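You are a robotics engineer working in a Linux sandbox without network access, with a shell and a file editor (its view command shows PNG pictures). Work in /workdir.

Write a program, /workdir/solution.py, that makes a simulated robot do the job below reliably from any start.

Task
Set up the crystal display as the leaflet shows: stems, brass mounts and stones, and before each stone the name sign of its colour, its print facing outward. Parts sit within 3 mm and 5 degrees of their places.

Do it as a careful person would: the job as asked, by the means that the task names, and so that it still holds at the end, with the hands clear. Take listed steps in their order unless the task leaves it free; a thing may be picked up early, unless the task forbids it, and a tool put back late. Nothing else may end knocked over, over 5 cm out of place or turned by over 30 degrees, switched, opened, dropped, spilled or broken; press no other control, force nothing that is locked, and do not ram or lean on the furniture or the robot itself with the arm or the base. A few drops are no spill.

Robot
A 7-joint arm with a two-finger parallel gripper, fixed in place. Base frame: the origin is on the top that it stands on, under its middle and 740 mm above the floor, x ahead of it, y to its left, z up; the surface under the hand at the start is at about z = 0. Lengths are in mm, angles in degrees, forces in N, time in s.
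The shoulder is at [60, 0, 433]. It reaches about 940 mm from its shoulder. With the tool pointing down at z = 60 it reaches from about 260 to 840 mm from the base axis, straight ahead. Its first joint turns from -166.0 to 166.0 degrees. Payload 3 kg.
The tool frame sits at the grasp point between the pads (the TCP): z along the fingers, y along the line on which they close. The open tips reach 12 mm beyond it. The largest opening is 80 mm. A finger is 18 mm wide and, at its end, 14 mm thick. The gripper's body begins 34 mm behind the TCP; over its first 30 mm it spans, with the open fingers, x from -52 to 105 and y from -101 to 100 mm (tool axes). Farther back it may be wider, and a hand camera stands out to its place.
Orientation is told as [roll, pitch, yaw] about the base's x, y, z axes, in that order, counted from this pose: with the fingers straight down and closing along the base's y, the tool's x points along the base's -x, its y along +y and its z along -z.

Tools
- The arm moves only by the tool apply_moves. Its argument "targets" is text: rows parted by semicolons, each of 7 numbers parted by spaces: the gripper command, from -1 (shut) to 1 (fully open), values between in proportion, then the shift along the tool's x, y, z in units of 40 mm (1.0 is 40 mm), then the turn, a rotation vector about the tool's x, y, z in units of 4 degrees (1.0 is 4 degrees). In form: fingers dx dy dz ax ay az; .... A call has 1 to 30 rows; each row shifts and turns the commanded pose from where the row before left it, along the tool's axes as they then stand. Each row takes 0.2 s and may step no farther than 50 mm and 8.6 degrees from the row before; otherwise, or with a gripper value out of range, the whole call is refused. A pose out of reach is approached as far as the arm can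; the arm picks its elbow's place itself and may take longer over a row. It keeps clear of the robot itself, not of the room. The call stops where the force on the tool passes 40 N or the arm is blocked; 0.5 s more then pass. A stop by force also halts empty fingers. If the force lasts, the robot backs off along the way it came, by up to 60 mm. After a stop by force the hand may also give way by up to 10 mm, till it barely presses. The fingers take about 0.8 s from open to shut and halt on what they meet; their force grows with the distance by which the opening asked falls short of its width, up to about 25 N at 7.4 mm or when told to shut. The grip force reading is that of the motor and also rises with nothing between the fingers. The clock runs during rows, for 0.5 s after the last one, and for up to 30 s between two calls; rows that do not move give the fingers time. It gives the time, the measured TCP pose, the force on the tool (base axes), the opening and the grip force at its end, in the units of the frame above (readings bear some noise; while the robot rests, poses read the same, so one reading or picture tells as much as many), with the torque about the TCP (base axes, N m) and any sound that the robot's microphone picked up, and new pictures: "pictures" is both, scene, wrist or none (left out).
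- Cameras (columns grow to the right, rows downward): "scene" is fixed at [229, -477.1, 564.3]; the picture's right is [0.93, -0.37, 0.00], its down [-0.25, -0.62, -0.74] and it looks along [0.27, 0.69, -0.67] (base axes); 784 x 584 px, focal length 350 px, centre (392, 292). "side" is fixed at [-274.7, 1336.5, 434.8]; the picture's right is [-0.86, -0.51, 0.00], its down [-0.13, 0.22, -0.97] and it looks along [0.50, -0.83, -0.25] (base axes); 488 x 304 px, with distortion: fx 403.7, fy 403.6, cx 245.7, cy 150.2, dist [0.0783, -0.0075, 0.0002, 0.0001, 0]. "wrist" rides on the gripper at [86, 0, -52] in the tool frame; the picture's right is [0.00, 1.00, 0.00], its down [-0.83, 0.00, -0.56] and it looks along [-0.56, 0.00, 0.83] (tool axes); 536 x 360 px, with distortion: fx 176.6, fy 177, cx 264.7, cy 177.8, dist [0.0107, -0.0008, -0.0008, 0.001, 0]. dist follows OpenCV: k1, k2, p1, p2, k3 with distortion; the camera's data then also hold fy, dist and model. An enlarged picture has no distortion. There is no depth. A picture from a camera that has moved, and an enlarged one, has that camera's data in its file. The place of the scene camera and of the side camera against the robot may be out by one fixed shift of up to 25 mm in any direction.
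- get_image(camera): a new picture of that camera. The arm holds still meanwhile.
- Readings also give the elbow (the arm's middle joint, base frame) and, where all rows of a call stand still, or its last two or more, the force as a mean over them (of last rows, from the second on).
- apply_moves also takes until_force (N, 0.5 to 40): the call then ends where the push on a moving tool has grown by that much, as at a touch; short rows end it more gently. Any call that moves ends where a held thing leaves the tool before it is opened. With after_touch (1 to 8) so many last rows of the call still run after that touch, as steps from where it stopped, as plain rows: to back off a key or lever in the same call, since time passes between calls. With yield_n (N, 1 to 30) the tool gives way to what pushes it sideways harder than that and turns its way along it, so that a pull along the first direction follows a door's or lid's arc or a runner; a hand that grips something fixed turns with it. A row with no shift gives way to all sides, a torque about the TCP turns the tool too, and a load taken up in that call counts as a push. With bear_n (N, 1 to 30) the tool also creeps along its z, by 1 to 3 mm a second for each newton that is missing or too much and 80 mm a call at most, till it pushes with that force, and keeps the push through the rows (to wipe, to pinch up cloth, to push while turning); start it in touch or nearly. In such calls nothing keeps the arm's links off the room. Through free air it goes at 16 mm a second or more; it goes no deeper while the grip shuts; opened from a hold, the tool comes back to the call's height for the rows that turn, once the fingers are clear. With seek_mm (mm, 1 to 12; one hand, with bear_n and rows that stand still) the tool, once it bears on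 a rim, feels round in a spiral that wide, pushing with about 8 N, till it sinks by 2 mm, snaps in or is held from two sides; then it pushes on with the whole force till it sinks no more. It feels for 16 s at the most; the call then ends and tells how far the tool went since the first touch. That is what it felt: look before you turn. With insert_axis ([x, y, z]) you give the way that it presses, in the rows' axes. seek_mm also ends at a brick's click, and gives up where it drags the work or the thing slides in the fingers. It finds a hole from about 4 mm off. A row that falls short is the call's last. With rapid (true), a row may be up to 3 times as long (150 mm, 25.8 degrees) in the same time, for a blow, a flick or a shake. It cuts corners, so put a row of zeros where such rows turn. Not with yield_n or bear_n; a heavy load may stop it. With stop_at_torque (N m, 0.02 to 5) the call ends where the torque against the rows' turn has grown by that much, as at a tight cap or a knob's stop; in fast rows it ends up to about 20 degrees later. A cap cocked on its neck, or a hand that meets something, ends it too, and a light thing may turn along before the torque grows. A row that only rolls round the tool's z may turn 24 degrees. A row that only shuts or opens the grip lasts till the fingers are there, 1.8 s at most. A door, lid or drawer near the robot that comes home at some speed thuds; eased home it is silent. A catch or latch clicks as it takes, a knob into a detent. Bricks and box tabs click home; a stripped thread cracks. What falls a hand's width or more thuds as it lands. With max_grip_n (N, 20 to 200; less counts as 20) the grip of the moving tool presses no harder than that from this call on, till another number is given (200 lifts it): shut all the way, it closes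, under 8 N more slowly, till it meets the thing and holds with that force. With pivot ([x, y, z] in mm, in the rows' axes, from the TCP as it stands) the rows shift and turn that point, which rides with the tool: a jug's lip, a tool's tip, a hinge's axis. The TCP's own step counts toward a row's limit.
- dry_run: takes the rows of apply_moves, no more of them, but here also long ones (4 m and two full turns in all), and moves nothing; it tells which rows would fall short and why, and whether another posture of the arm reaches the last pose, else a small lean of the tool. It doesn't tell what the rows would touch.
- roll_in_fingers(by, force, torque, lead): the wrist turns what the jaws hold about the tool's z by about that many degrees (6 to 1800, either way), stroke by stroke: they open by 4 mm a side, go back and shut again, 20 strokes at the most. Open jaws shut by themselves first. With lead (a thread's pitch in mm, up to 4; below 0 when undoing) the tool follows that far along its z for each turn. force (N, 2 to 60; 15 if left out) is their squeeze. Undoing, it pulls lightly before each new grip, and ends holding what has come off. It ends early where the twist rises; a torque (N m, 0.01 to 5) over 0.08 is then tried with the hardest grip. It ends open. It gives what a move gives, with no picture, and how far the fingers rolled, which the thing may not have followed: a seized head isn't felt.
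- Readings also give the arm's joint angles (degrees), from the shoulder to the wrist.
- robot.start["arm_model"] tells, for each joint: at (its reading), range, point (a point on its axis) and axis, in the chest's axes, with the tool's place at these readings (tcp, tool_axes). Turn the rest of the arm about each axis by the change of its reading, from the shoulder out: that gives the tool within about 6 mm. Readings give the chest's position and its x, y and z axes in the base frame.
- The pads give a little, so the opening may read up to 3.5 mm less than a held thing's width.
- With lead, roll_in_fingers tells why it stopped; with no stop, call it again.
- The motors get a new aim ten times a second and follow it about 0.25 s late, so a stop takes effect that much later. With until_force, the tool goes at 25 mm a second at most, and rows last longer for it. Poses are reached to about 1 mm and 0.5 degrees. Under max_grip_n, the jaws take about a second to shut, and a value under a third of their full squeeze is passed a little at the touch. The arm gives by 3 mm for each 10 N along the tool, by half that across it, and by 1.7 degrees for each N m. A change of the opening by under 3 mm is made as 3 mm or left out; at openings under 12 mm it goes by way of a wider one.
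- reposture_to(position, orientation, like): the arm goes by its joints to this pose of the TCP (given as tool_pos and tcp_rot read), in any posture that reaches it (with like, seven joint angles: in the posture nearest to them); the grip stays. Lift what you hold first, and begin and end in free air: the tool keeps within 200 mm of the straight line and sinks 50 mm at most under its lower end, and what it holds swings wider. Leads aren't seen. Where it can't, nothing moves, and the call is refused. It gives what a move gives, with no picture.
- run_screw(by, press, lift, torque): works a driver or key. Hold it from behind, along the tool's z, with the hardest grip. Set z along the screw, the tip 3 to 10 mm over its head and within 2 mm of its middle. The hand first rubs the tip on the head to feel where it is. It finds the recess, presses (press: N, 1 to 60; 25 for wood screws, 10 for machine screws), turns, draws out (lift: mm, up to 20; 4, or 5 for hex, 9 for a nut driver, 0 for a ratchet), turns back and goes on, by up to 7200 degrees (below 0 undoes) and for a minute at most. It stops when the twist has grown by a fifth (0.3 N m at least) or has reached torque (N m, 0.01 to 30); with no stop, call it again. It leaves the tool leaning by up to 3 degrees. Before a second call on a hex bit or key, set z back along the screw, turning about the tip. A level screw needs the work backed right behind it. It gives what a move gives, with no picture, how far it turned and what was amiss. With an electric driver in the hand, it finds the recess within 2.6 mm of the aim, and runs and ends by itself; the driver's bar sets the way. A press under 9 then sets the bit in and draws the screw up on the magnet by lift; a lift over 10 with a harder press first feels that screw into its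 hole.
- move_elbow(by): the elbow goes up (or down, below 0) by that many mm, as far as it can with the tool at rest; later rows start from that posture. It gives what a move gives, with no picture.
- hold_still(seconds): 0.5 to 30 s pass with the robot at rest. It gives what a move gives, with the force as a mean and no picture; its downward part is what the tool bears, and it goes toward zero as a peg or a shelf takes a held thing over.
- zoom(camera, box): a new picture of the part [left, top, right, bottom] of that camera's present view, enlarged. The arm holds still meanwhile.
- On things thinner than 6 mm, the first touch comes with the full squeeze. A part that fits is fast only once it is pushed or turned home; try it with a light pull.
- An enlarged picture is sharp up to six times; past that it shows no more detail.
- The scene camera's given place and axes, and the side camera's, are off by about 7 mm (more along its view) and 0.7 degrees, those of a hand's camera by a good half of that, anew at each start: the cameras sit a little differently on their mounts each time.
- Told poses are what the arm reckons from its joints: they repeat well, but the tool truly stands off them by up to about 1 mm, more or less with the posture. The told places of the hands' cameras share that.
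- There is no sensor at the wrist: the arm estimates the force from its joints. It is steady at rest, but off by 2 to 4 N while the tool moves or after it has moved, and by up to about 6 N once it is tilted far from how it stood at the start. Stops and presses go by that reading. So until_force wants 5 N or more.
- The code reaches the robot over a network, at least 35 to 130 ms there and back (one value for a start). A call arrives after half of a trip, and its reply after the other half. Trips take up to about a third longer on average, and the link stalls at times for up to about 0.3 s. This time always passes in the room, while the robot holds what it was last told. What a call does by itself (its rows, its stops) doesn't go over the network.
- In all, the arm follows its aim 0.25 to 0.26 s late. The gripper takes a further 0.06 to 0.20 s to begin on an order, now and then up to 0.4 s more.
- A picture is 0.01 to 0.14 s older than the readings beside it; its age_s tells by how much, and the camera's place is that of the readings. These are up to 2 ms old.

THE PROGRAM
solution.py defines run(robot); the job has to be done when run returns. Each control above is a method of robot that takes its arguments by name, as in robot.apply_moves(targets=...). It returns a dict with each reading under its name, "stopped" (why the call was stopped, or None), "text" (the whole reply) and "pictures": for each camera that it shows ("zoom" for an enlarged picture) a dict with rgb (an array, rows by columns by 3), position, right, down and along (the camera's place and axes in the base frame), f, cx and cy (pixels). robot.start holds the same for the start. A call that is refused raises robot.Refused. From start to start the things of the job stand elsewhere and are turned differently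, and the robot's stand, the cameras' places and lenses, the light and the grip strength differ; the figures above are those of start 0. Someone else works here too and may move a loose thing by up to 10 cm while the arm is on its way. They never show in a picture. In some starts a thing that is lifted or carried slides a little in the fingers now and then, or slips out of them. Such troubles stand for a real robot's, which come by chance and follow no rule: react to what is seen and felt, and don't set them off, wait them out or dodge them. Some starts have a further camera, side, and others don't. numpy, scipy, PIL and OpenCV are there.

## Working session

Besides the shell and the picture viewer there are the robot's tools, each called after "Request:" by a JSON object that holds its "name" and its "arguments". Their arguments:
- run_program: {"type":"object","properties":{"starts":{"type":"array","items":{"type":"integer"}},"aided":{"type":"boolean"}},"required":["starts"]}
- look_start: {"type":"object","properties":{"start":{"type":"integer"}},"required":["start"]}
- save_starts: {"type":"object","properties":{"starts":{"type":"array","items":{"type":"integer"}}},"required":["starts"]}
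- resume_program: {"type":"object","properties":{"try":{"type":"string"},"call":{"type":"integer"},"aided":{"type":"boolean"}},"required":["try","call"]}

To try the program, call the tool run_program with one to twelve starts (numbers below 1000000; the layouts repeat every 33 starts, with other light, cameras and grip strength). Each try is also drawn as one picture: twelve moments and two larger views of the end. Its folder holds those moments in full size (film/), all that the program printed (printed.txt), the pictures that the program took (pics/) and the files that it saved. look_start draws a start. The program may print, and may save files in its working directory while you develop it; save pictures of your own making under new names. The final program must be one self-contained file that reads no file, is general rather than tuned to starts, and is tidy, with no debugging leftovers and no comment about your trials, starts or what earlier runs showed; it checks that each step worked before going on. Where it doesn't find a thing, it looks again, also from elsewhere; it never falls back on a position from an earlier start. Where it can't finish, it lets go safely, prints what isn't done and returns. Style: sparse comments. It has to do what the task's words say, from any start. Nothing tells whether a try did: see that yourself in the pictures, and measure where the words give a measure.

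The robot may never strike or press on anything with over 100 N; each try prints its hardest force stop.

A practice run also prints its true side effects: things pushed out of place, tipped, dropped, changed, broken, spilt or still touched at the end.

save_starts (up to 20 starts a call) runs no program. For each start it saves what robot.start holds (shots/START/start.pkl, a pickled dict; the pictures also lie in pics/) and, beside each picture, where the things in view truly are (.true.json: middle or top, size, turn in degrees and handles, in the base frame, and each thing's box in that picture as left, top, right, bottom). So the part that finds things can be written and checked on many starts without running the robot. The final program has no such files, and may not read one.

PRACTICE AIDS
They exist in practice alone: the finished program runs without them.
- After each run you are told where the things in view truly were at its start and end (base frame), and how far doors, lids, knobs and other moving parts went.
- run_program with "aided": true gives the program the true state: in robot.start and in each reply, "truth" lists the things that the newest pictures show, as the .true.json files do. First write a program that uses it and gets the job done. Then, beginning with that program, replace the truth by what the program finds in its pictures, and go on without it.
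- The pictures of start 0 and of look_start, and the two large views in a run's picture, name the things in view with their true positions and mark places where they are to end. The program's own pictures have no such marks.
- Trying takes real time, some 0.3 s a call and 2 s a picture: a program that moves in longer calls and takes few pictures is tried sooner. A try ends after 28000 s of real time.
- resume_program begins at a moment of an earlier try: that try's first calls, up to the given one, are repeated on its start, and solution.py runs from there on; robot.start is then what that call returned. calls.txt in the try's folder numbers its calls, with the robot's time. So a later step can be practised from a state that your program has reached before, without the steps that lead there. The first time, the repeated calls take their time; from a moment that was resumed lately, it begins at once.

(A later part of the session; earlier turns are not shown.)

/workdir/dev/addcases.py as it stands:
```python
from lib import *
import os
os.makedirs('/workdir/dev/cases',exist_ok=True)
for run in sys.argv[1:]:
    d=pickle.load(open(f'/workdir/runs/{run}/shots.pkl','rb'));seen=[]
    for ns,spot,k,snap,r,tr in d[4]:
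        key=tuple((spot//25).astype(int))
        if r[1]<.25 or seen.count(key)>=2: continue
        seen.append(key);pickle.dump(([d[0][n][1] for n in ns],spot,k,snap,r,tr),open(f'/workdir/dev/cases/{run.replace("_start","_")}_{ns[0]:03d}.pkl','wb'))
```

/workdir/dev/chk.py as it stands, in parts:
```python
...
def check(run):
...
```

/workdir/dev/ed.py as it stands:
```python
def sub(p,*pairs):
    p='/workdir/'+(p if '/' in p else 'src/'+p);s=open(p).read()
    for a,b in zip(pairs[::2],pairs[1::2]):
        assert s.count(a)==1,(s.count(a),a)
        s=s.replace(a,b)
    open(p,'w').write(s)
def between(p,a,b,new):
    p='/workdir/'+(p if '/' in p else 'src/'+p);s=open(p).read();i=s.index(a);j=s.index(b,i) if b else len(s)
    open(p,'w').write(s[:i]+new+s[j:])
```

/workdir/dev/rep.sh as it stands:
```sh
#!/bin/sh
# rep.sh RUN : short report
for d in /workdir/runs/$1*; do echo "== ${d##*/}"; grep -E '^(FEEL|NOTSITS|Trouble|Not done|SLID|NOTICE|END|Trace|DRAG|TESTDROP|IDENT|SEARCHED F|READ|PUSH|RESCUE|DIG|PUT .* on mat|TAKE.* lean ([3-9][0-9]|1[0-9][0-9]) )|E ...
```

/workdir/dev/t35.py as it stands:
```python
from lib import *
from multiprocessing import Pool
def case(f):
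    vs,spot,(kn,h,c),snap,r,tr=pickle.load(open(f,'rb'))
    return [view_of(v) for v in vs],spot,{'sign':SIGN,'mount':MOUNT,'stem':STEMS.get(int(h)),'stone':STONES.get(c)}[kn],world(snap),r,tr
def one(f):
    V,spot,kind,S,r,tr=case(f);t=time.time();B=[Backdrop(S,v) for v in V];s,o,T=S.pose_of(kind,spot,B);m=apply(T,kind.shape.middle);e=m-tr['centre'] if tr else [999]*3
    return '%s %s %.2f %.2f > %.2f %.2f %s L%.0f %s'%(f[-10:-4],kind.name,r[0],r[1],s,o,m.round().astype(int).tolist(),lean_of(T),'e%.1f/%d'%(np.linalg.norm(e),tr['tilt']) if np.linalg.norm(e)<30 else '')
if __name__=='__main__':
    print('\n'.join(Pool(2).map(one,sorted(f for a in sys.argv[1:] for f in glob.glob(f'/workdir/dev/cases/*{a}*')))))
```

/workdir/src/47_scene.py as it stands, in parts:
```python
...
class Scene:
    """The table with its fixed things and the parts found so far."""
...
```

Request:
{"name": "run_program", "arguments": {"starts": [33,34,36,37,38,39,40,41,42,43,45,46], "aided": true}}

```text
start 33: the program ran to its end; ended at 1010 s after 698 calls; force stops 0; side effects: none; picture: runs/023_start33/film.png
truly, at the start (base frame, mm): short brass stem middle [435.0, 438.0, 42.0], turned -89.0 degrees; brass mount middle [207.0, 419.0, 13.0], turned -126.0 degrees; purple amethyst stone middle [151.0, -256.0, 33.0], turned -136.0 degrees; purple name sign middle [317.0, -65.0, 28.0], turned -95.0 degrees; medium brass stem middle [434.0, 538.0, 57.0], turned -89.0 degrees; brass mount middle [310.0, 667.0, 13.0], turned -10.0 degrees; pink rose quartz stone middle [445.0, -210.0, 22.0], turned -93.0 degrees; pink name sign middle [396.0, -73.0, 28.0], turned -95.0 degrees; long brass stem middle [434.0, 588.0, 72.0], turned -89.0 degrees; brass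 mount middle [164.0, 537.0, 13.0], turned -126.0 degrees; green malachite stone middle [405.0, -331.0, 29.0], turned 68.0 degrees; green name sign middle [237.0, -58.0, 28.0], turned -95.0 degrees; medium brass stem middle [436.0, 388.0, 57.0], turned -89.0 degrees; brass mount middle [531.0, 617.0, 13.0], turned -121.0 degrees; blue lapis stone middle [244.0, -230.0, 35.0], turned 173.0 degrees; blue name sign middle [357.0, -69.0, 28.0], turned -95.0 degrees
truly, at the end (base frame, mm): short brass stem middle [298.0, 46.0, 44.0], turned -105.0 degrees; brass mount middle [299.0, 45.0, 75.0], turned -110.0 degrees; purple amethyst stone middle [299.0, 295.0, 114.0], turned 30.0 degrees; purple name sign middle [246.0, 294.0, 40.0], turned -90.0 degrees; medium brass stem middle [298.0, 232.0, 59.0], turned -75.0 degrees; brass mount middle [298.0, 108.0, 105.0], turned 151.0 degrees; pink rose quartz stone middle [298.0, 231.0, 133.0], turned 60.0 degrees; pink name sign middle [246.0, 232.0, 40.0], turned -89.0 degrees; long brass stem middle [298.0, 170.0, 74.0], turned 120.0 degrees; brass mount middle [297.0, 232.0, 105.0], turned -140.0 degrees; green malachite stone middle [300.0, 171.0, 170.0], turned 131.0 degrees; green name sign middle [245.0, 170.0, 40.0], turned -90.0 degrees; medium brass stem middle [298.0, 108.0, 59.0], turned -151.0 degrees; brass mount middle [298.0, 170.0, 134.0], turned 28.0 degrees; blue lapis stone middle [300.0, 109.0, 147.0], turned -90.0 degrees; blue name sign middle [246.0, 108.0, 40.0], turned -90.0 degrees

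start 34: the program ran to its end; ended at 1058 s after 699 calls; force stops 0; side effects: none; picture: runs/023_start34/film.png
truly, at the start (base frame, mm): short brass stem middle [390.0, 338.0, 42.0], turned -92.0 degrees; brass mount middle [426.0, 205.0, 13.0], turned 81.0 degrees; purple amethyst stone middle [305.0, -324.0, 33.0], turned -155.0 degrees; purple name sign middle [338.0, -152.0, 28.0], turned -95.0 degrees; medium brass stem middle [394.0, 438.0, 57.0], turned -92.0 degrees; brass mount middle [150.0, 281.0, 13.0], turned -98.0 degrees; pink rose quartz stone middle [423.0, -284.0, 22.0], turned 6.0 degrees; pink name sign middle [417.0, -158.0, 28.0], turned -95.0 degrees; long brass stem middle [395.0, 488.0, 72.0], turned -92.0 degrees; brass mount middle [561.0, 493.0, 13.0], turned -93.0 degrees; green malachite stone middle [144.0, -254.0, 29.0], turned 168.0 degrees; green name sign middle [258.0, -145.0, 28.0], turned -95.0 degrees; medium brass stem middle [388.0, 288.0, 57.0], turned -92.0 degrees; brass mount middle [394.0, 144.0, 13.0], turned 86.0 degrees; blue lapis stone middle [198.0, -378.0, 35.0], turned 132.0 degrees; blue name sign middle [377.0, -155.0, 28.0], turned -95.0 degrees
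truly, at the end (base frame, mm): short brass stem middle [298.0, -54.0, 44.0], turned -105.0 degrees; brass mount middle [299.0, -54.0, 74.0], turned 50.0 degrees; purple amethyst stone middle [298.0, 193.0, 114.0], turned -90.0 degrees; purple name sign middle [246.0, 194.0, 40.0], turned -90.0 degrees; medium brass stem middle [298.0, 132.0, 59.0], turned -60.0 degrees; brass mount middle [299.0, 132.0, 104.0], turned -144.0 degrees; pink rose quartz stone middle [299.0, 133.0, 133.0], turned 112.0 degrees; pink name sign middle [246.0, 132.0, 40.0], turned -90.0 degrees; long brass stem middle [298.0, 70.0, 74.0], turned -120.0 degrees; brass mount middle [299.0, 70.0, 134.0], turned 176.0 degrees; green malachite stone middle [300.0, 70.0, 170.0], turned -103.0 degrees; green name sign middle [245.0, 70.0, 40.0], turned -90.0 degrees; medium brass stem middle [298.0, 8.0, 59.0], turned -165.0 degrees; brass mount middle [298.0, 194.0, 74.0], turned 100.0 degrees; blue lapis stone middle [299.0, 8.0, 147.0], turned -180.0 degrees; blue name sign middle [246.0, 8.0, 40.0], turned -90.0 degrees

start 36: the program ran to its end; ended at 953 s after 666 calls; force stops 0; side effects: none; picture: runs/023_start36/film.png
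truly, at the start (base frame, mm): short brass stem middle [316.0, 254.0, 42.0], turned -39.0 degrees; brass mount middle [424.0, 178.0, 13.0], turned 111.0 degrees; purple amethyst stone middle [717.0, -298.0, 33.0], turned 53.0 degrees; purple name sign middle [608.0, -132.0, 28.0], turned -48.0 degrees; medium brass stem middle [238.0, 317.0, 57.0], turned -39.0 degrees; brass mount middle [484.0, 113.0, 13.0], turned 138.0 degrees; pink rose quartz stone middle [323.0, -227.0, 22.0], turned -112.0 degrees; pink name sign middle [667.0, -78.0, 28.0], turned -48.0 degrees; long brass stem middle [199.0, 348.0, 72.0], turned -39.0 degrees; brass mount middle [352.0, 339.0, 13.0], turned 65.0 degrees; green malachite stone middle [528.0, 23.0, 29.0], turned 141.0 degrees; green name sign middle [549.0, -186.0, 28.0], turned -48.0 degrees; medium brass stem middle [355.0, 222.0, 57.0], turned -39.0 degrees; brass mount middle [223.0, 211.0, 13.0], turned -23.0 degrees; blue lapis stone middle [476.0, -257.0, 35.0], turned 34.0 degrees; blue name sign middle [637.0, -105.0, 28.0], turned -48.0 degrees
truly, at the end (base frame, mm): short brass stem middle [496.0, -75.0, 44.0], turned -135.0 degrees; brass mount middle [321.0, 100.0, 74.0], turned 82.0 degrees; purple amethyst stone middle [321.0, 101.0, 114.0], turned -105.0 degrees; purple name sign middle [284.0, 64.0, 40.0], turned -45.0 degrees; medium brass stem middle [365.0, 57.0, 59.0], turned -75.0 degrees; brass mount middle [496.0, -76.0, 74.0], turned 154.0 degrees; pink rose quartz stone middle [364.0, 57.0, 133.0], turned 32.0 degrees; pink name sign middle [328.0, 20.0, 40.0], turned -45.0 degrees; long brass stem middle [409.0, 13.0, 74.0], turned -105.0 degrees; brass mount middle [409.0, 13.0, 134.0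], turned 21.0 degrees; green malachite stone middle [410.0, 12.0, 170.0], turned 160.0 degrees; green name sign middle [372.0, -24.0, 40.0], turned -46.0 degrees; medium brass stem middle [452.0, -31.0, 59.0], turned -75.0 degrees; brass mount middle [452.0, -31.0, 105.0], turned -63.0 degrees; blue lapis stone middle [453.0, -32.0, 147.0], turned 45.0 degrees; blue name sign middle [416.0, -68.0, 40.0], turned -46.0 degrees

start 37: the program ran to its end; ended at 984 s after 715 calls; force stops 0; side effects: none; picture: runs/023_start37/film.png
truly, at the start (base frame, mm): short brass stem middle [410.0, 424.0, 42.0], turned -92.0 degrees; brass mount middle [144.0, 402.0, 13.0], turned -124.0 degrees; purple amethyst stone middle [305.0, -210.0, 33.0], turned 103.0 degrees; purple name sign middle [260.0, -53.0, 28.0], turned -93.0 degrees; medium brass stem middle [413.0, 524.0, 57.0], turned -92.0 degrees; brass mount middle [516.0, 401.0, 13.0], turned 77.0 degrees; pink rose quartz stone middle [409.0, 20.0, 22.0], turned 174.0 degrees; pink name sign middle [339.0, -57.0, 28.0], turned -93.0 degrees; long brass stem middle [415.0, 574.0, 72.0], turned -92.0 degrees; brass mount middle [208.0, 557.0, 13.0], turned 10.0 degrees; green malachite stone middle [144.0, -267.0, 29.0], turned -73.0 degrees; green name sign middle [180.0, -49.0, 28.0], turned -93.0 degrees; medium brass stem middle [409.0, 374.0, 57.0], turned -92.0 degrees; brass mount middle [399.0, 239.0, 13.0], turned -30.0 degrees; blue lapis stone middle [320.0, -137.0, 35.0], turned -115.0 degrees; blue name sign middle [299.0, -55.0, 28.0], turned -93.0 degrees
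truly, at the end (base frame, mm): short brass stem middle [297.0, 46.0, 44.0], turned -105.0 degrees; brass mount middle [298.0, 46.0, 75.0], turned 144.0 degrees; purple amethyst stone middle [299.0, 294.0, 114.0], turned -150.0 degrees; purple name sign middle [246.0, 294.0, 40.0], turned -90.0 degrees; medium brass stem middle [298.0, 232.0, 59.0], turned -90.0 degrees; brass mount middle [298.0, 108.0, 105.0], turned -13.0 degrees; pink rose quartz stone middle [298.0, 232.0, 133.0], turned -171.0 degrees; pink name sign middle [246.0, 232.0, 40.0], turned -91.0 degrees; long brass stem middle [298.0, 170.0, 74.0], turned 119.0 degrees; brass mount middle [298.0, 170.0, 134.0], turned 9.0 degrees; green malachite stone middle [298.0, 171.0, 170.0], turned 26.0 degrees; green name sign middle [246.0, 170.0, 40.0], turned -90.0 degrees; medium brass stem middle [298.0, 108.0, 59.0], turned -151.0 degrees; brass mount middle [298.0, 294.0, 74.0], turned -14.0 degrees; blue lapis stone middle [299.0, 108.0, 147.0], turned 0.0 degrees; blue name sign middle [259.0, 123.0, 34.0], turned -71.0 degrees

start 38: the program ran to its end; ended at 979 s after 699 calls; force stops 0; side effects: none; picture: runs/023_start38/film.png
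truly, at the start (base frame, mm): short brass stem middle [427.0, 10.0, 42.0], turned -90.0 degrees; brass mount middle [610.0, 16.0, 13.0], turned -46.0 degrees; purple amethyst stone middle [120.0, -446.0, 33.0], turned 83.0 degrees; purple name sign middle [319.0, -514.0, 28.0], turned -113.0 degrees; medium brass stem middle [427.0, 110.0, 57.0], turned -90.0 degrees; brass mount middle [341.0, 203.0, 13.0], turned 115.0 degrees; pink rose quartz stone middle [261.0, -671.0, 22.0], turned 103.0 degrees; pink name sign middle [393.0, -545.0, 28.0], turned -113.0 degrees; long brass stem middle [427.0, 160.0, 72.0], turned -90.0 degrees; brass mount middle [546.0, 0.0, 13.0], turned 2.0 degrees; green malachite stone middle [517.0, -596.0, 29.0], turned 138.0 degrees; green name sign middle [246.0, -483.0, 28.0], turned -113.0 degrees; medium brass stem middle [427.0, -40.0, 57.0], turned -90.0 degrees; brass mount middle [167.0, -123.0, 13.0], turned 110.0 degrees; blue lapis stone middle [399.0, -677.0, 35.0], turned -157.0 degrees; blue name sign middle [356.0, -530.0, 28.0], turned -113.0 degrees
truly, at the end (base frame, mm): short brass stem middle [298.0, -354.0, 44.0], turned 165.0 degrees; brass mount middle [298.0, -168.0, 104.0], turned 104.0 degrees; purple amethyst stone middle [298.0, -106.0, 114.0], turned 30.0 degrees; purple name sign middle [246.0, -106.0, 40.0], turned -90.0 degrees; medium brass stem middle [298.0, -168.0, 59.0], turned -60.0 degrees; brass mount middle [298.0, -292.0, 105.0], turned 40.0 degrees; pink rose quartz stone middle [299.0, -169.0, 133.0], turned -65.0 degrees; pink name sign middle [246.0, -168.0, 40.0], turned -90.0 degrees; long brass stem middle [298.0, -231.0, 74.0], turned -136.0 degrees; brass mount middle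 [298.0, -106.0, 74.0], turned -51.0 degrees; green malachite stone middle [298.0, -232.0, 170.0], turned 150.0 degrees; green name sign middle [246.0, -230.0, 40.0], turned -90.0 degrees; medium brass stem middle [298.0, -291.0, 59.0], turned -135.0 degrees; brass mount middle [298.0, -354.0, 74.0], turned 126.0 degrees; blue lapis stone middle [298.0, -293.0, 147.0], turned -180.0 degrees; blue name sign middle [246.0, -292.0, 40.0], turned -90.0 degrees

start 39: the program ran to its end; ended at 2177 s after 1374 calls; force stops 0; side effects: none; picture: runs/023_start39/film.png
truly, at the start (base frame, mm): short brass stem middle [251.0, 335.0, 42.0], turned -44.0 degrees; brass mount middle [464.0, 116.0, 13.0], turned -59.0 degrees; purple amethyst stone middle [529.0, 39.0, 33.0], turned -148.0 degrees; purple name sign middle [573.0, -54.0, 28.0], turned -45.0 degrees; medium brass stem middle [179.0, 405.0, 57.0], turned -44.0 degrees; brass mount middle [217.0, -18.0, 13.0], turned 155.0 degrees; pink rose quartz stone middle [755.0, 70.0, 22.0], turned -102.0 degrees; pink name sign middle [630.0, 3.0, 28.0], turned -45.0 degrees; long brass stem middle [143.0, 439.0, 72.0], turned -44.0 degrees; brass mount middle [59.0, 457.0, 13.0], turned 27.0 degrees; green malachite stone middle [621.0, -216.0, 29.0], turned 35.0 degrees; green name sign middle [517.0, -111.0, 28.0], turned -45.0 degrees; medium brass stem middle [286.0, 300.0, 57.0], turned -44.0 degrees; brass mount middle [175.0, 165.0, 13.0], turned -10.0 degrees; blue lapis stone middle [537.0, -317.0, 35.0], turned 84.0 degrees; blue name sign middle [601.0, -26.0, 28.0], turned -45.0 degrees
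truly, at the end (base frame, mm): short brass stem middle [462.0, -40.0, 44.0], turned -150.0 degrees; brass mount middle [461.0, -40.0, 75.0], turned -74.0 degrees; purple amethyst stone middle [286.0, 135.0, 114.0], turned -165.0 degrees; purple name sign middle [249.0, 99.0, 40.0], turned -45.0 degrees; medium brass stem middle [330.0, 92.0, 59.0], turned -30.0 degrees; brass mount middle [330.0, 92.0, 105.0], turned -174.0 degrees; pink rose quartz stone middle [748.0, 94.0, 21.0], turned -79.0 degrees; pink name sign middle [292.0, 55.0, 40.0], turned -45.0 degrees; long brass stem middle [373.0, 48.0, 74.0], turned -90.0 degrees; brass mount middle [372.0, 48.0, 134.0], turned -79.0 degrees; green malachite stone middle [372.0, 49.0, 170.0], turned -165.0 degrees; green name sign middle [337.0, 11.0, 40.0], turned -45.0 degrees; medium brass stem middle [417.0, 4.0, 59.0], turned -105.0 degrees; brass mount middle [417.0, 4.0, 105.0], turned 64.0 degrees; blue lapis stone middle [417.0, 3.0, 147.0], turned 135.0 degrees; blue name sign middle [381.0, -33.0, 40.0], turned -45.0 degrees

start 40: the program ran to its end; ended at 1643 s after 1076 calls; force stops 0; side effects: none; picture: runs/023_start40/film.png
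truly, at the start (base frame, mm): short brass stem middle [752.0, 175.0, 42.0], turned -136.0 degrees; brass mount middle [457.0, 280.0, 13.0], turned -157.0 degrees; purple amethyst stone middle [175.0, -283.0, 33.0], turned 51.0 degrees; purple name sign middle [331.0, -119.0, 28.0], turned -136.0 degrees; medium brass stem middle [824.0, 245.0, 57.0], turned -136.0 degrees; brass mount middle [437.0, 207.0, 13.0], turned -120.0 degrees; pink rose quartz stone middle [285.0, 77.0, 22.0], turned 99.0 degrees; pink name sign middle [387.0, -177.0, 28.0], turned -136.0 degrees; long brass stem middle [860.0, 280.0, 72.0], turned -136.0 degrees; brass mount middle [635.0, 371.0, 13.0], turned 95.0 degrees; green malachite stone middle [530.0, -36.0, 29.0], turned -6.0 degrees; green name sign middle [276.0, -61.0, 28.0], turned -136.0 degrees; medium brass stem middle [716.0, 140.0, 57.0], turned -136.0 degrees; brass mount middle [813.0, -1.0, 13.0], turned -72.0 degrees; blue lapis stone middle [210.0, -176.0, 35.0], turned -59.0 degrees; blue name sign middle [359.0, -148.0, 28.0], turned -136.0 degrees
truly, at the end (base frame, mm): short brass stem middle [384.0, -37.0, 44.0], turned -45.0 degrees; brass mount middle [516.0, 95.0, 104.0], turned -127.0 degrees; purple amethyst stone middle [561.0, 139.0, 114.0], turned 165.0 degrees; purple name sign middle [523.0, 175.0, 40.0], turned -135.0 degrees; medium brass stem middle [516.0, 95.0, 59.0], turned 29.0 degrees; brass mount middle [385.0, -37.0, 74.0], turned -180.0 degrees; pink rose quartz stone middle [516.0, 95.0, 133.0], turned 99.0 degrees; pink name sign middle [479.0, 131.0, 40.0], turned -135.0 degrees; long brass stem middle [473.0, 51.0, 74.0], turned 45.0 degrees; brass mount middle [473.0, 51.0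, 134.0], turned 66.0 degrees; green malachite stone middle [473.0, 51.0, 170.0], turned 11.0 degrees; green name sign middle [436.0, 87.0, 40.0], turned -135.0 degrees; medium brass stem middle [428.0, 7.0, 59.0], turned 75.0 degrees; brass mount middle [428.0, 7.0, 105.0], turned 0.0 degrees; blue lapis stone middle [427.0, 7.0, 147.0], turned -45.0 degrees; blue name sign middle [391.0, 44.0, 40.0], turned -135.0 degrees

start 41: the program ran to its end; ended at 1604 s after 1038 calls; force stops 0; side effects: none; picture: runs/023_start41/film.png
truly, at the start (base frame, mm): short brass stem middle [430.0, 270.0, 42.0], turned -93.0 degrees; brass mount middle [242.0, 280.0, 13.0], turned -140.0 degrees; purple amethyst stone middle [308.0, -315.0, 33.0], turned 78.0 degrees; purple name sign middle [245.0, -216.0, 28.0], turned -89.0 degrees; medium brass stem middle [436.0, 370.0, 57.0], turned -93.0 degrees; brass mount middle [399.0, 531.0, 13.0], turned -99.0 degrees; pink rose quartz stone middle [135.0, -396.0, 22.0], turned 139.0 degrees; pink name sign middle [325.0, -215.0, 28.0], turned -89.0 degrees; long brass stem middle [439.0, 420.0, 72.0], turned -93.0 degrees; brass mount middle [160.0, 475.0, 13.0], turned -127.0 degrees; green malachite stone middle [441.0, 31.0, 29.0], turned -67.0 degrees; green name sign middle [165.0, -217.0, 28.0], turned -89.0 degrees; medium brass stem middle [427.0, 220.0, 57.0], turned -93.0 degrees; brass mount middle [402.0, 110.0, 13.0], turned -15.0 degrees; blue lapis stone middle [80.0, -292.0, 35.0], turned 160.0 degrees; blue name sign middle [285.0, -216.0, 28.0], turned -89.0 degrees
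truly, at the end (base frame, mm): short brass stem middle [298.0, -54.0, 44.0], turned -105.0 degrees; brass mount middle [297.0, 194.0, 74.0], turned -156.0 degrees; purple amethyst stone middle [297.0, 194.0, 114.0], turned -150.0 degrees; purple name sign middle [245.0, 194.0, 40.0], turned -90.0 degrees; medium brass stem middle [298.0, 132.0, 59.0], turned -30.0 degrees; brass mount middle [298.0, 7.0, 105.0], turned -174.0 degrees; pink rose quartz stone middle [299.0, 134.0, 133.0], turned -72.0 degrees; pink name sign middle [246.0, 132.0, 40.0], turned -90.0 degrees; long brass stem middle [298.0, 70.0, 74.0], turned -120.0 degrees; green malachite stone middle [298.0, 69.0, 170.0], turned -34.0 degrees; green name sign middle [245.0, 70.0, 40.0], turned -90.0 degrees; medium brass stem middle [298.0, 8.0, 59.0], turned -149.0 degrees; brass mount middle [298.0, -54.0, 75.0], turned -105.0 degrees; blue lapis stone middle [298.0, 6.0, 147.0], turned 180.0 degrees; blue name sign middle [246.0, 8.0, 40.0], turned -90.0 degrees; short brass stem middle [298.0, 194.0, 44.0], turned -75.0 degrees

start 42: the program ran to its end; ended at 4605 s after 3198 calls; force stops 0; side effects: none; picture: runs/023_start42/film.png
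truly, at the start (base frame, mm): short brass stem middle [348.0, 81.0, 42.0], turned -85.0 degrees; brass mount middle [206.0, 49.0, 13.0], turned 158.0 degrees; purple amethyst stone middle [129.0, -535.0, 33.0], turned 153.0 degrees; purple name sign middle [264.0, -406.0, 28.0], turned -94.0 degrees; medium brass stem middle [340.0, 180.0, 57.0], turned -85.0 degrees; brass mount middle [373.0, 299.0, 13.0], turned -160.0 degrees; pink rose quartz stone middle [276.0, -597.0, 22.0], turned -168.0 degrees; pink name sign middle [344.0, -411.0, 28.0], turned -94.0 degrees; long brass stem middle [336.0, 230.0, 72.0], turned -85.0 degrees; brass mount middle [177.0, 167.0, 13.0], turned -100.0 degrees; green malachite stone middle [179.0, -622.0, 29.0], turned -141.0 degrees; green name sign middle [184.0, -401.0, 28.0], turned -94.0 degrees; medium brass stem middle [352.0, 31.0, 57.0], turned -85.0 degrees; brass mount middle [556.0, 221.0, 13.0], turned 157.0 degrees; blue lapis stone middle [70.0, -324.0, 35.0], turned 14.0 degrees; blue name sign middle [304.0, -409.0, 28.0], turned -94.0 degrees
truly, at the end (base frame, mm): short brass stem middle [248.0, -304.0, 44.0], turned -180.0 degrees; brass mount middle [248.0, -55.0, 74.0], turned 143.0 degrees; purple amethyst stone middle [248.0, -55.0, 114.0], turned -30.0 degrees; purple name sign middle [196.0, -56.0, 40.0], turned -90.0 degrees; medium brass stem middle [249.0, -118.0, 59.0], turned -105.0 degrees; pink rose quartz stone middle [248.0, -118.0, 133.0], turned 87.0 degrees; pink name sign middle [196.0, -118.0, 40.0], turned -89.0 degrees; long brass stem middle [248.0, -180.0, 74.0], turned -164.0 degrees; brass mount middle [247.0, -304.0, 74.0], turned 155.0 degrees; green malachite stone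 middle [249.0, -181.0, 170.0], turned 67.0 degrees; green name sign middle [196.0, -180.0, 40.0], turned -90.0 degrees; medium brass stem middle [248.0, -241.0, 59.0], turned -135.0 degrees; brass mount middle [248.0, -242.0, 105.0], turned -82.0 degrees; blue lapis stone middle [247.0, -241.0, 147.0], turned 90.0 degrees; blue name sign middle [196.0, -242.0, 40.0], turned -90.0 degrees; short brass stem middle [248.0, -56.0, 44.0], turned -91.0 degrees

start 43: the program ran to its end; ended at 941 s after 689 calls; force stops 0; side effects: none; picture: runs/023_start43/film.png
truly, at the start (base frame, mm): short brass stem middle [247.0, 290.0, 42.0], turned -45.0 degrees; brass mount middle [207.0, 196.0, 13.0], turned -42.0 degrees; purple amethyst stone middle [600.0, -265.0, 33.0], turned 176.0 degrees; purple name sign middle [572.0, -129.0, 28.0], turned -41.0 degrees; medium brass stem middle [177.0, 360.0, 57.0], turned -45.0 degrees; brass mount middle [461.0, 110.0, 13.0], turned 27.0 degrees; pink rose quartz stone middle [713.0, -113.0, 22.0], turned 21.0 degrees; pink name sign middle [624.0, -69.0, 28.0], turned -41.0 degrees; long brass stem middle [141.0, 396.0, 72.0], turned -45.0 degrees; brass mount middle [348.0, 475.0, 13.0], turned 87.0 degrees; green malachite stone middle [466.0, -415.0, 29.0], turned 142.0 degrees; green name sign middle [519.0, -190.0, 28.0], turned -41.0 degrees; medium brass stem middle [283.0, 254.0, 57.0], turned -45.0 degrees; brass mount middle [301.0, 400.0, 13.0], turned -92.0 degrees; blue lapis stone middle [516.0, -276.0, 35.0], turned 22.0 degrees; blue name sign middle [598.0, -99.0, 28.0], turned -41.0 degrees
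truly, at the end (base frame, mm): brass mount middle [286.0, 136.0, 74.0], turned -41.0 degrees; purple amethyst stone middle [286.0, 135.0, 114.0], turned -105.0 degrees; purple name sign middle [249.0, 99.0, 40.0], turned -45.0 degrees; medium brass stem middle [329.0, 92.0, 59.0], turned -46.0 degrees; brass mount middle [461.0, -40.0, 75.0], turned 12.0 degrees; pink rose quartz stone middle [331.0, 92.0, 133.0], turned 110.0 degrees; pink name sign middle [291.0, 56.0, 44.0], turned -45.0 degrees; long brass stem middle [373.0, 48.0, 74.0], turned -91.0 degrees; brass mount middle [417.0, 5.0, 105.0], turned 27.0 degrees; green malachite stone middle [374.0, 48.0, 170.0], turned -157.0 degrees; green name sign middle [336.0, 11.0, 40.0], turned -45.0 degrees; medium brass stem middle [417.0, 4.0, 59.0], turned -90.0 degrees; brass mount middle [330.0, 92.0, 104.0], turned -152.0 degrees; blue lapis stone middle [418.0, 5.0, 147.0], turned 45.0 degrees; blue name sign middle [380.0, -32.0, 40.0], turned -46.0 degrees; short brass stem middle [286.0, 136.0, 44.0], turned -30.0 degrees

start 45: the program ran to its end; ended at 876 s after 643 calls; force stops 0; side effects: none; picture: runs/023_start45/film.png
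truly, at the start (base frame, mm): short brass stem middle [297.0, 239.0, 42.0], turned -49.0 degrees; brass mount middle [255.0, -15.0, 13.0], turned 87.0 degrees; purple amethyst stone middle [823.0, -120.0, 33.0], turned 11.0 degrees; purple name sign middle [641.0, -192.0, 28.0], turned -47.0 degrees; medium brass stem middle [232.0, 315.0, 57.0], turned -49.0 degrees; brass mount middle [280.0, 394.0, 13.0], turned 79.0 degrees; pink rose quartz stone middle [886.0, -182.0, 22.0], turned 101.0 degrees; pink name sign middle [699.0, -138.0, 28.0], turned -47.0 degrees; long brass stem middle [199.0, 353.0, 72.0], turned -49.0 degrees; brass mount middle [173.0, 217.0, 13.0], turned 50.0 degrees; green malachite stone middle [680.0, -304.0, 29.0], turned -87.0 degrees; green name sign middle [582.0, -247.0, 28.0], turned -47.0 degrees; medium brass stem middle [329.0, 201.0, 57.0], turned -49.0 degrees; brass mount middle [439.0, 109.0, 13.0], turned -173.0 degrees; blue lapis stone middle [409.0, -235.0, 35.0], turned 158.0 degrees; blue name sign middle [670.0, -165.0, 28.0], turned -47.0 degrees
truly, at the end (base frame, mm): short brass stem middle [532.0, -110.0, 44.0], turned 180.0 degrees; brass mount middle [532.0, -110.0, 75.0], turned 103.0 degrees; purple amethyst stone middle [357.0, 64.0, 114.0], turned -165.0 degrees; purple name sign middle [320.0, 29.0, 40.0], turned -45.0 degrees; medium brass stem middle [400.0, 21.0, 59.0], turned -30.0 degrees; brass mount middle [444.0, -24.0, 134.0], turned 20.0 degrees; pink rose quartz stone middle [402.0, 21.0, 133.0], turned -95.0 degrees; pink name sign middle [364.0, -16.0, 40.0], turned -45.0 degrees; long brass stem middle [444.0, -24.0, 74.0], turned -120.0 degrees; brass mount middle [401.0, 21.0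, 104.0], turned 19.0 degrees; green malachite stone middle [444.0, -25.0, 170.0], turned -58.0 degrees; green name sign middle [407.0, -59.0, 40.0], turned -45.0 degrees; medium brass stem middle [488.0, -66.0, 59.0], turned -75.0 degrees; brass mount middle [356.0, 65.0, 74.0], turned -173.0 degrees; blue lapis stone middle [488.0, -67.0, 147.0], turned 135.0 degrees; blue name sign middle [451.0, -103.0, 40.0], turned -45.0 degrees

start 46: the program ran to its end; ended at 942 s after 648 calls; force stops 0; side effects: none; picture: runs/023_start46/film.png
truly, at the start (base frame, mm): short brass stem middle [410.0, 535.0, 42.0], turned -90.0 degrees; brass mount middle [403.0, 335.0, 13.0], turned 117.0 degrees; purple amethyst stone middle [489.0, 10.0, 33.0], turned 98.0 degrees; purple name sign middle [290.0, 9.0, 28.0], turned -112.0 degrees; medium brass stem middle [410.0, 635.0, 57.0], turned -90.0 degrees; brass mount middle [307.0, 488.0, 13.0], turned -23.0 degrees; pink rose quartz stone middle [177.0, -160.0, 22.0], turned -157.0 degrees; pink name sign middle [364.0, -21.0, 28.0], turned -112.0 degrees; long brass stem middle [410.0, 685.0, 72.0], turned -90.0 degrees; brass mount middle [155.0, 752.0, 13.0], turned -48.0 degrees; green malachite stone middle [363.0, -116.0, 29.0], turned -71.0 degrees; green name sign middle [215.0, 39.0, 28.0], turned -112.0 degrees; medium brass stem middle [410.0, 485.0, 57.0], turned -90.0 degrees; brass mount middle [288.0, 646.0, 13.0], turned 180.0 degrees; blue lapis stone middle [547.0, -20.0, 35.0], turned -58.0 degrees; blue name sign middle [327.0, -6.0, 28.0], turned -112.0 degrees
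truly, at the end (base frame, mm): short brass stem middle [298.0, 146.0, 44.0], turned -1.0 degrees; brass mount middle [298.0, 146.0, 75.0], turned 71.0 degrees; purple amethyst stone middle [299.0, 395.0, 114.0], turned 150.0 degrees; purple name sign middle [246.0, 394.0, 40.0], turned -90.0 degrees; medium brass stem middle [298.0, 332.0, 59.0], turned -120.0 degrees; brass mount middle [298.0, 394.0, 74.0], turned -9.0 degrees; pink rose quartz stone middle [298.0, 333.0, 133.0], turned -67.0 degrees; pink name sign middle [246.0, 332.0, 40.0], turned -90.0 degrees; long brass stem middle [298.0, 269.0, 74.0], turned -105.0 degrees; brass mount middle [299.0, 269.0, 134.0], turned -93.0 degrees; green malachite stone middle [298.0, 268.0, 170.0], turned 10.0 degrees; green name sign middle [246.0, 270.0, 40.0], turned -90.0 degrees; medium brass stem middle [298.0, 208.0, 59.0], turned 89.0 degrees; brass mount middle [298.0, 332.0, 104.0], turned -180.0 degrees; blue lapis stone middle [298.0, 208.0, 147.0], turned -180.0 degrees; blue name sign middle [246.0, 208.0, 40.0], turned -89.0 degrees
```

```bash
cd /workdir
for s in 37 39 43; do dev/rep.sh 023_start$s 130 2000 | grep -vE '^NOTICE #(1[0-9]|2[0-9]) ' | uniq | head -24; done
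```

```text
== 023_start37
Trouble: the hand met something at the green sign
1 1 1 1 NOTSITS blue sign [0. 0. 0.] lean 0.0
1 1 1 1 1 1 1 1 1 1 1 1 1 1 NOTSITS pink stone [-0.47 -2.39 -0.33] lean 0.0
NOTSITS pink stone [-0.34 -2.46 -0.17] lean 0.0
NOTSITS pink stone [-0.53 -2.57 -0. ] lean 0.0
Trouble: the pink stone sits askew
1 1 1 END real 1296 clock 984
== 023_start39
DIG mount real 216
PUT mount [313.3 507.8 0. ] on mat
Trouble: the green sign stayed behind
3 1 2 1 2 1 1 1 1 Trouble: the 60 mm stem stayed behind
1 1 1 1 1 1 1 1 IDENT #144 stone pink score 0.52 ov 0.49 [762. 86. 22.] err [-0.2 -0.2 0.6] lean 70/73
RESCUE pink stone real 1114
PUSH pink stone True [748. 95. 21.]
IDENT #148 stone pink score 0.48 ov 0.50 [753. 89. 22.] err [0.2 0.3 1.5] lean 74/75
SEARCHED False #165
IDENT #166 stone pink score 0.53 ov 0.48 [753. 89. 22.] err [-0.1 0.3 1.5] lean 74/75
RESCUE pink stone real 1249
PUSH pink stone False [753. 89. 22.]
DIG pink stone real 1252
PUSH pink stone False [753. 89. 22.]
1 IDENT #179 stone green score 0.53 ov 0.89 [ 745. -357. 19.] err [ 0.6 -0.4 -0.5] lean 78/84
RESCUE green stone real 1332
TAKE green stone [ 725. -337. 12.] cost 1.7 tilt 12/12 lean 77
PUT green stone [ 506.2 -284.8 29.3] on mat
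IDENT #187 stone green score 0.54 ov 0.92 [ 710. -390. 20.] err [ 0. -0.5 0.6] lean 100/103
TAKE green stone [ 688. -407. 25.] cost 9.4 tilt 33/70 lean 100
1 RESCUE pink stone real 1399
PUSH pink stone False [753. 89. 22.]
DIG pink stone real 1403
== 023_start43
1 2 1 6x 4 1 1 1 1 1 1 1 1 1 1 1 1 1 1 1 SLID #144 green stone [ 5.4 -0.8 30.8] err [-2.3 1.1 0.3] lean 1/1
1 NOTSITS yellow sign [-1.55 -0.61 -0.15] lean 3.8
END real 1235 clock 941
```

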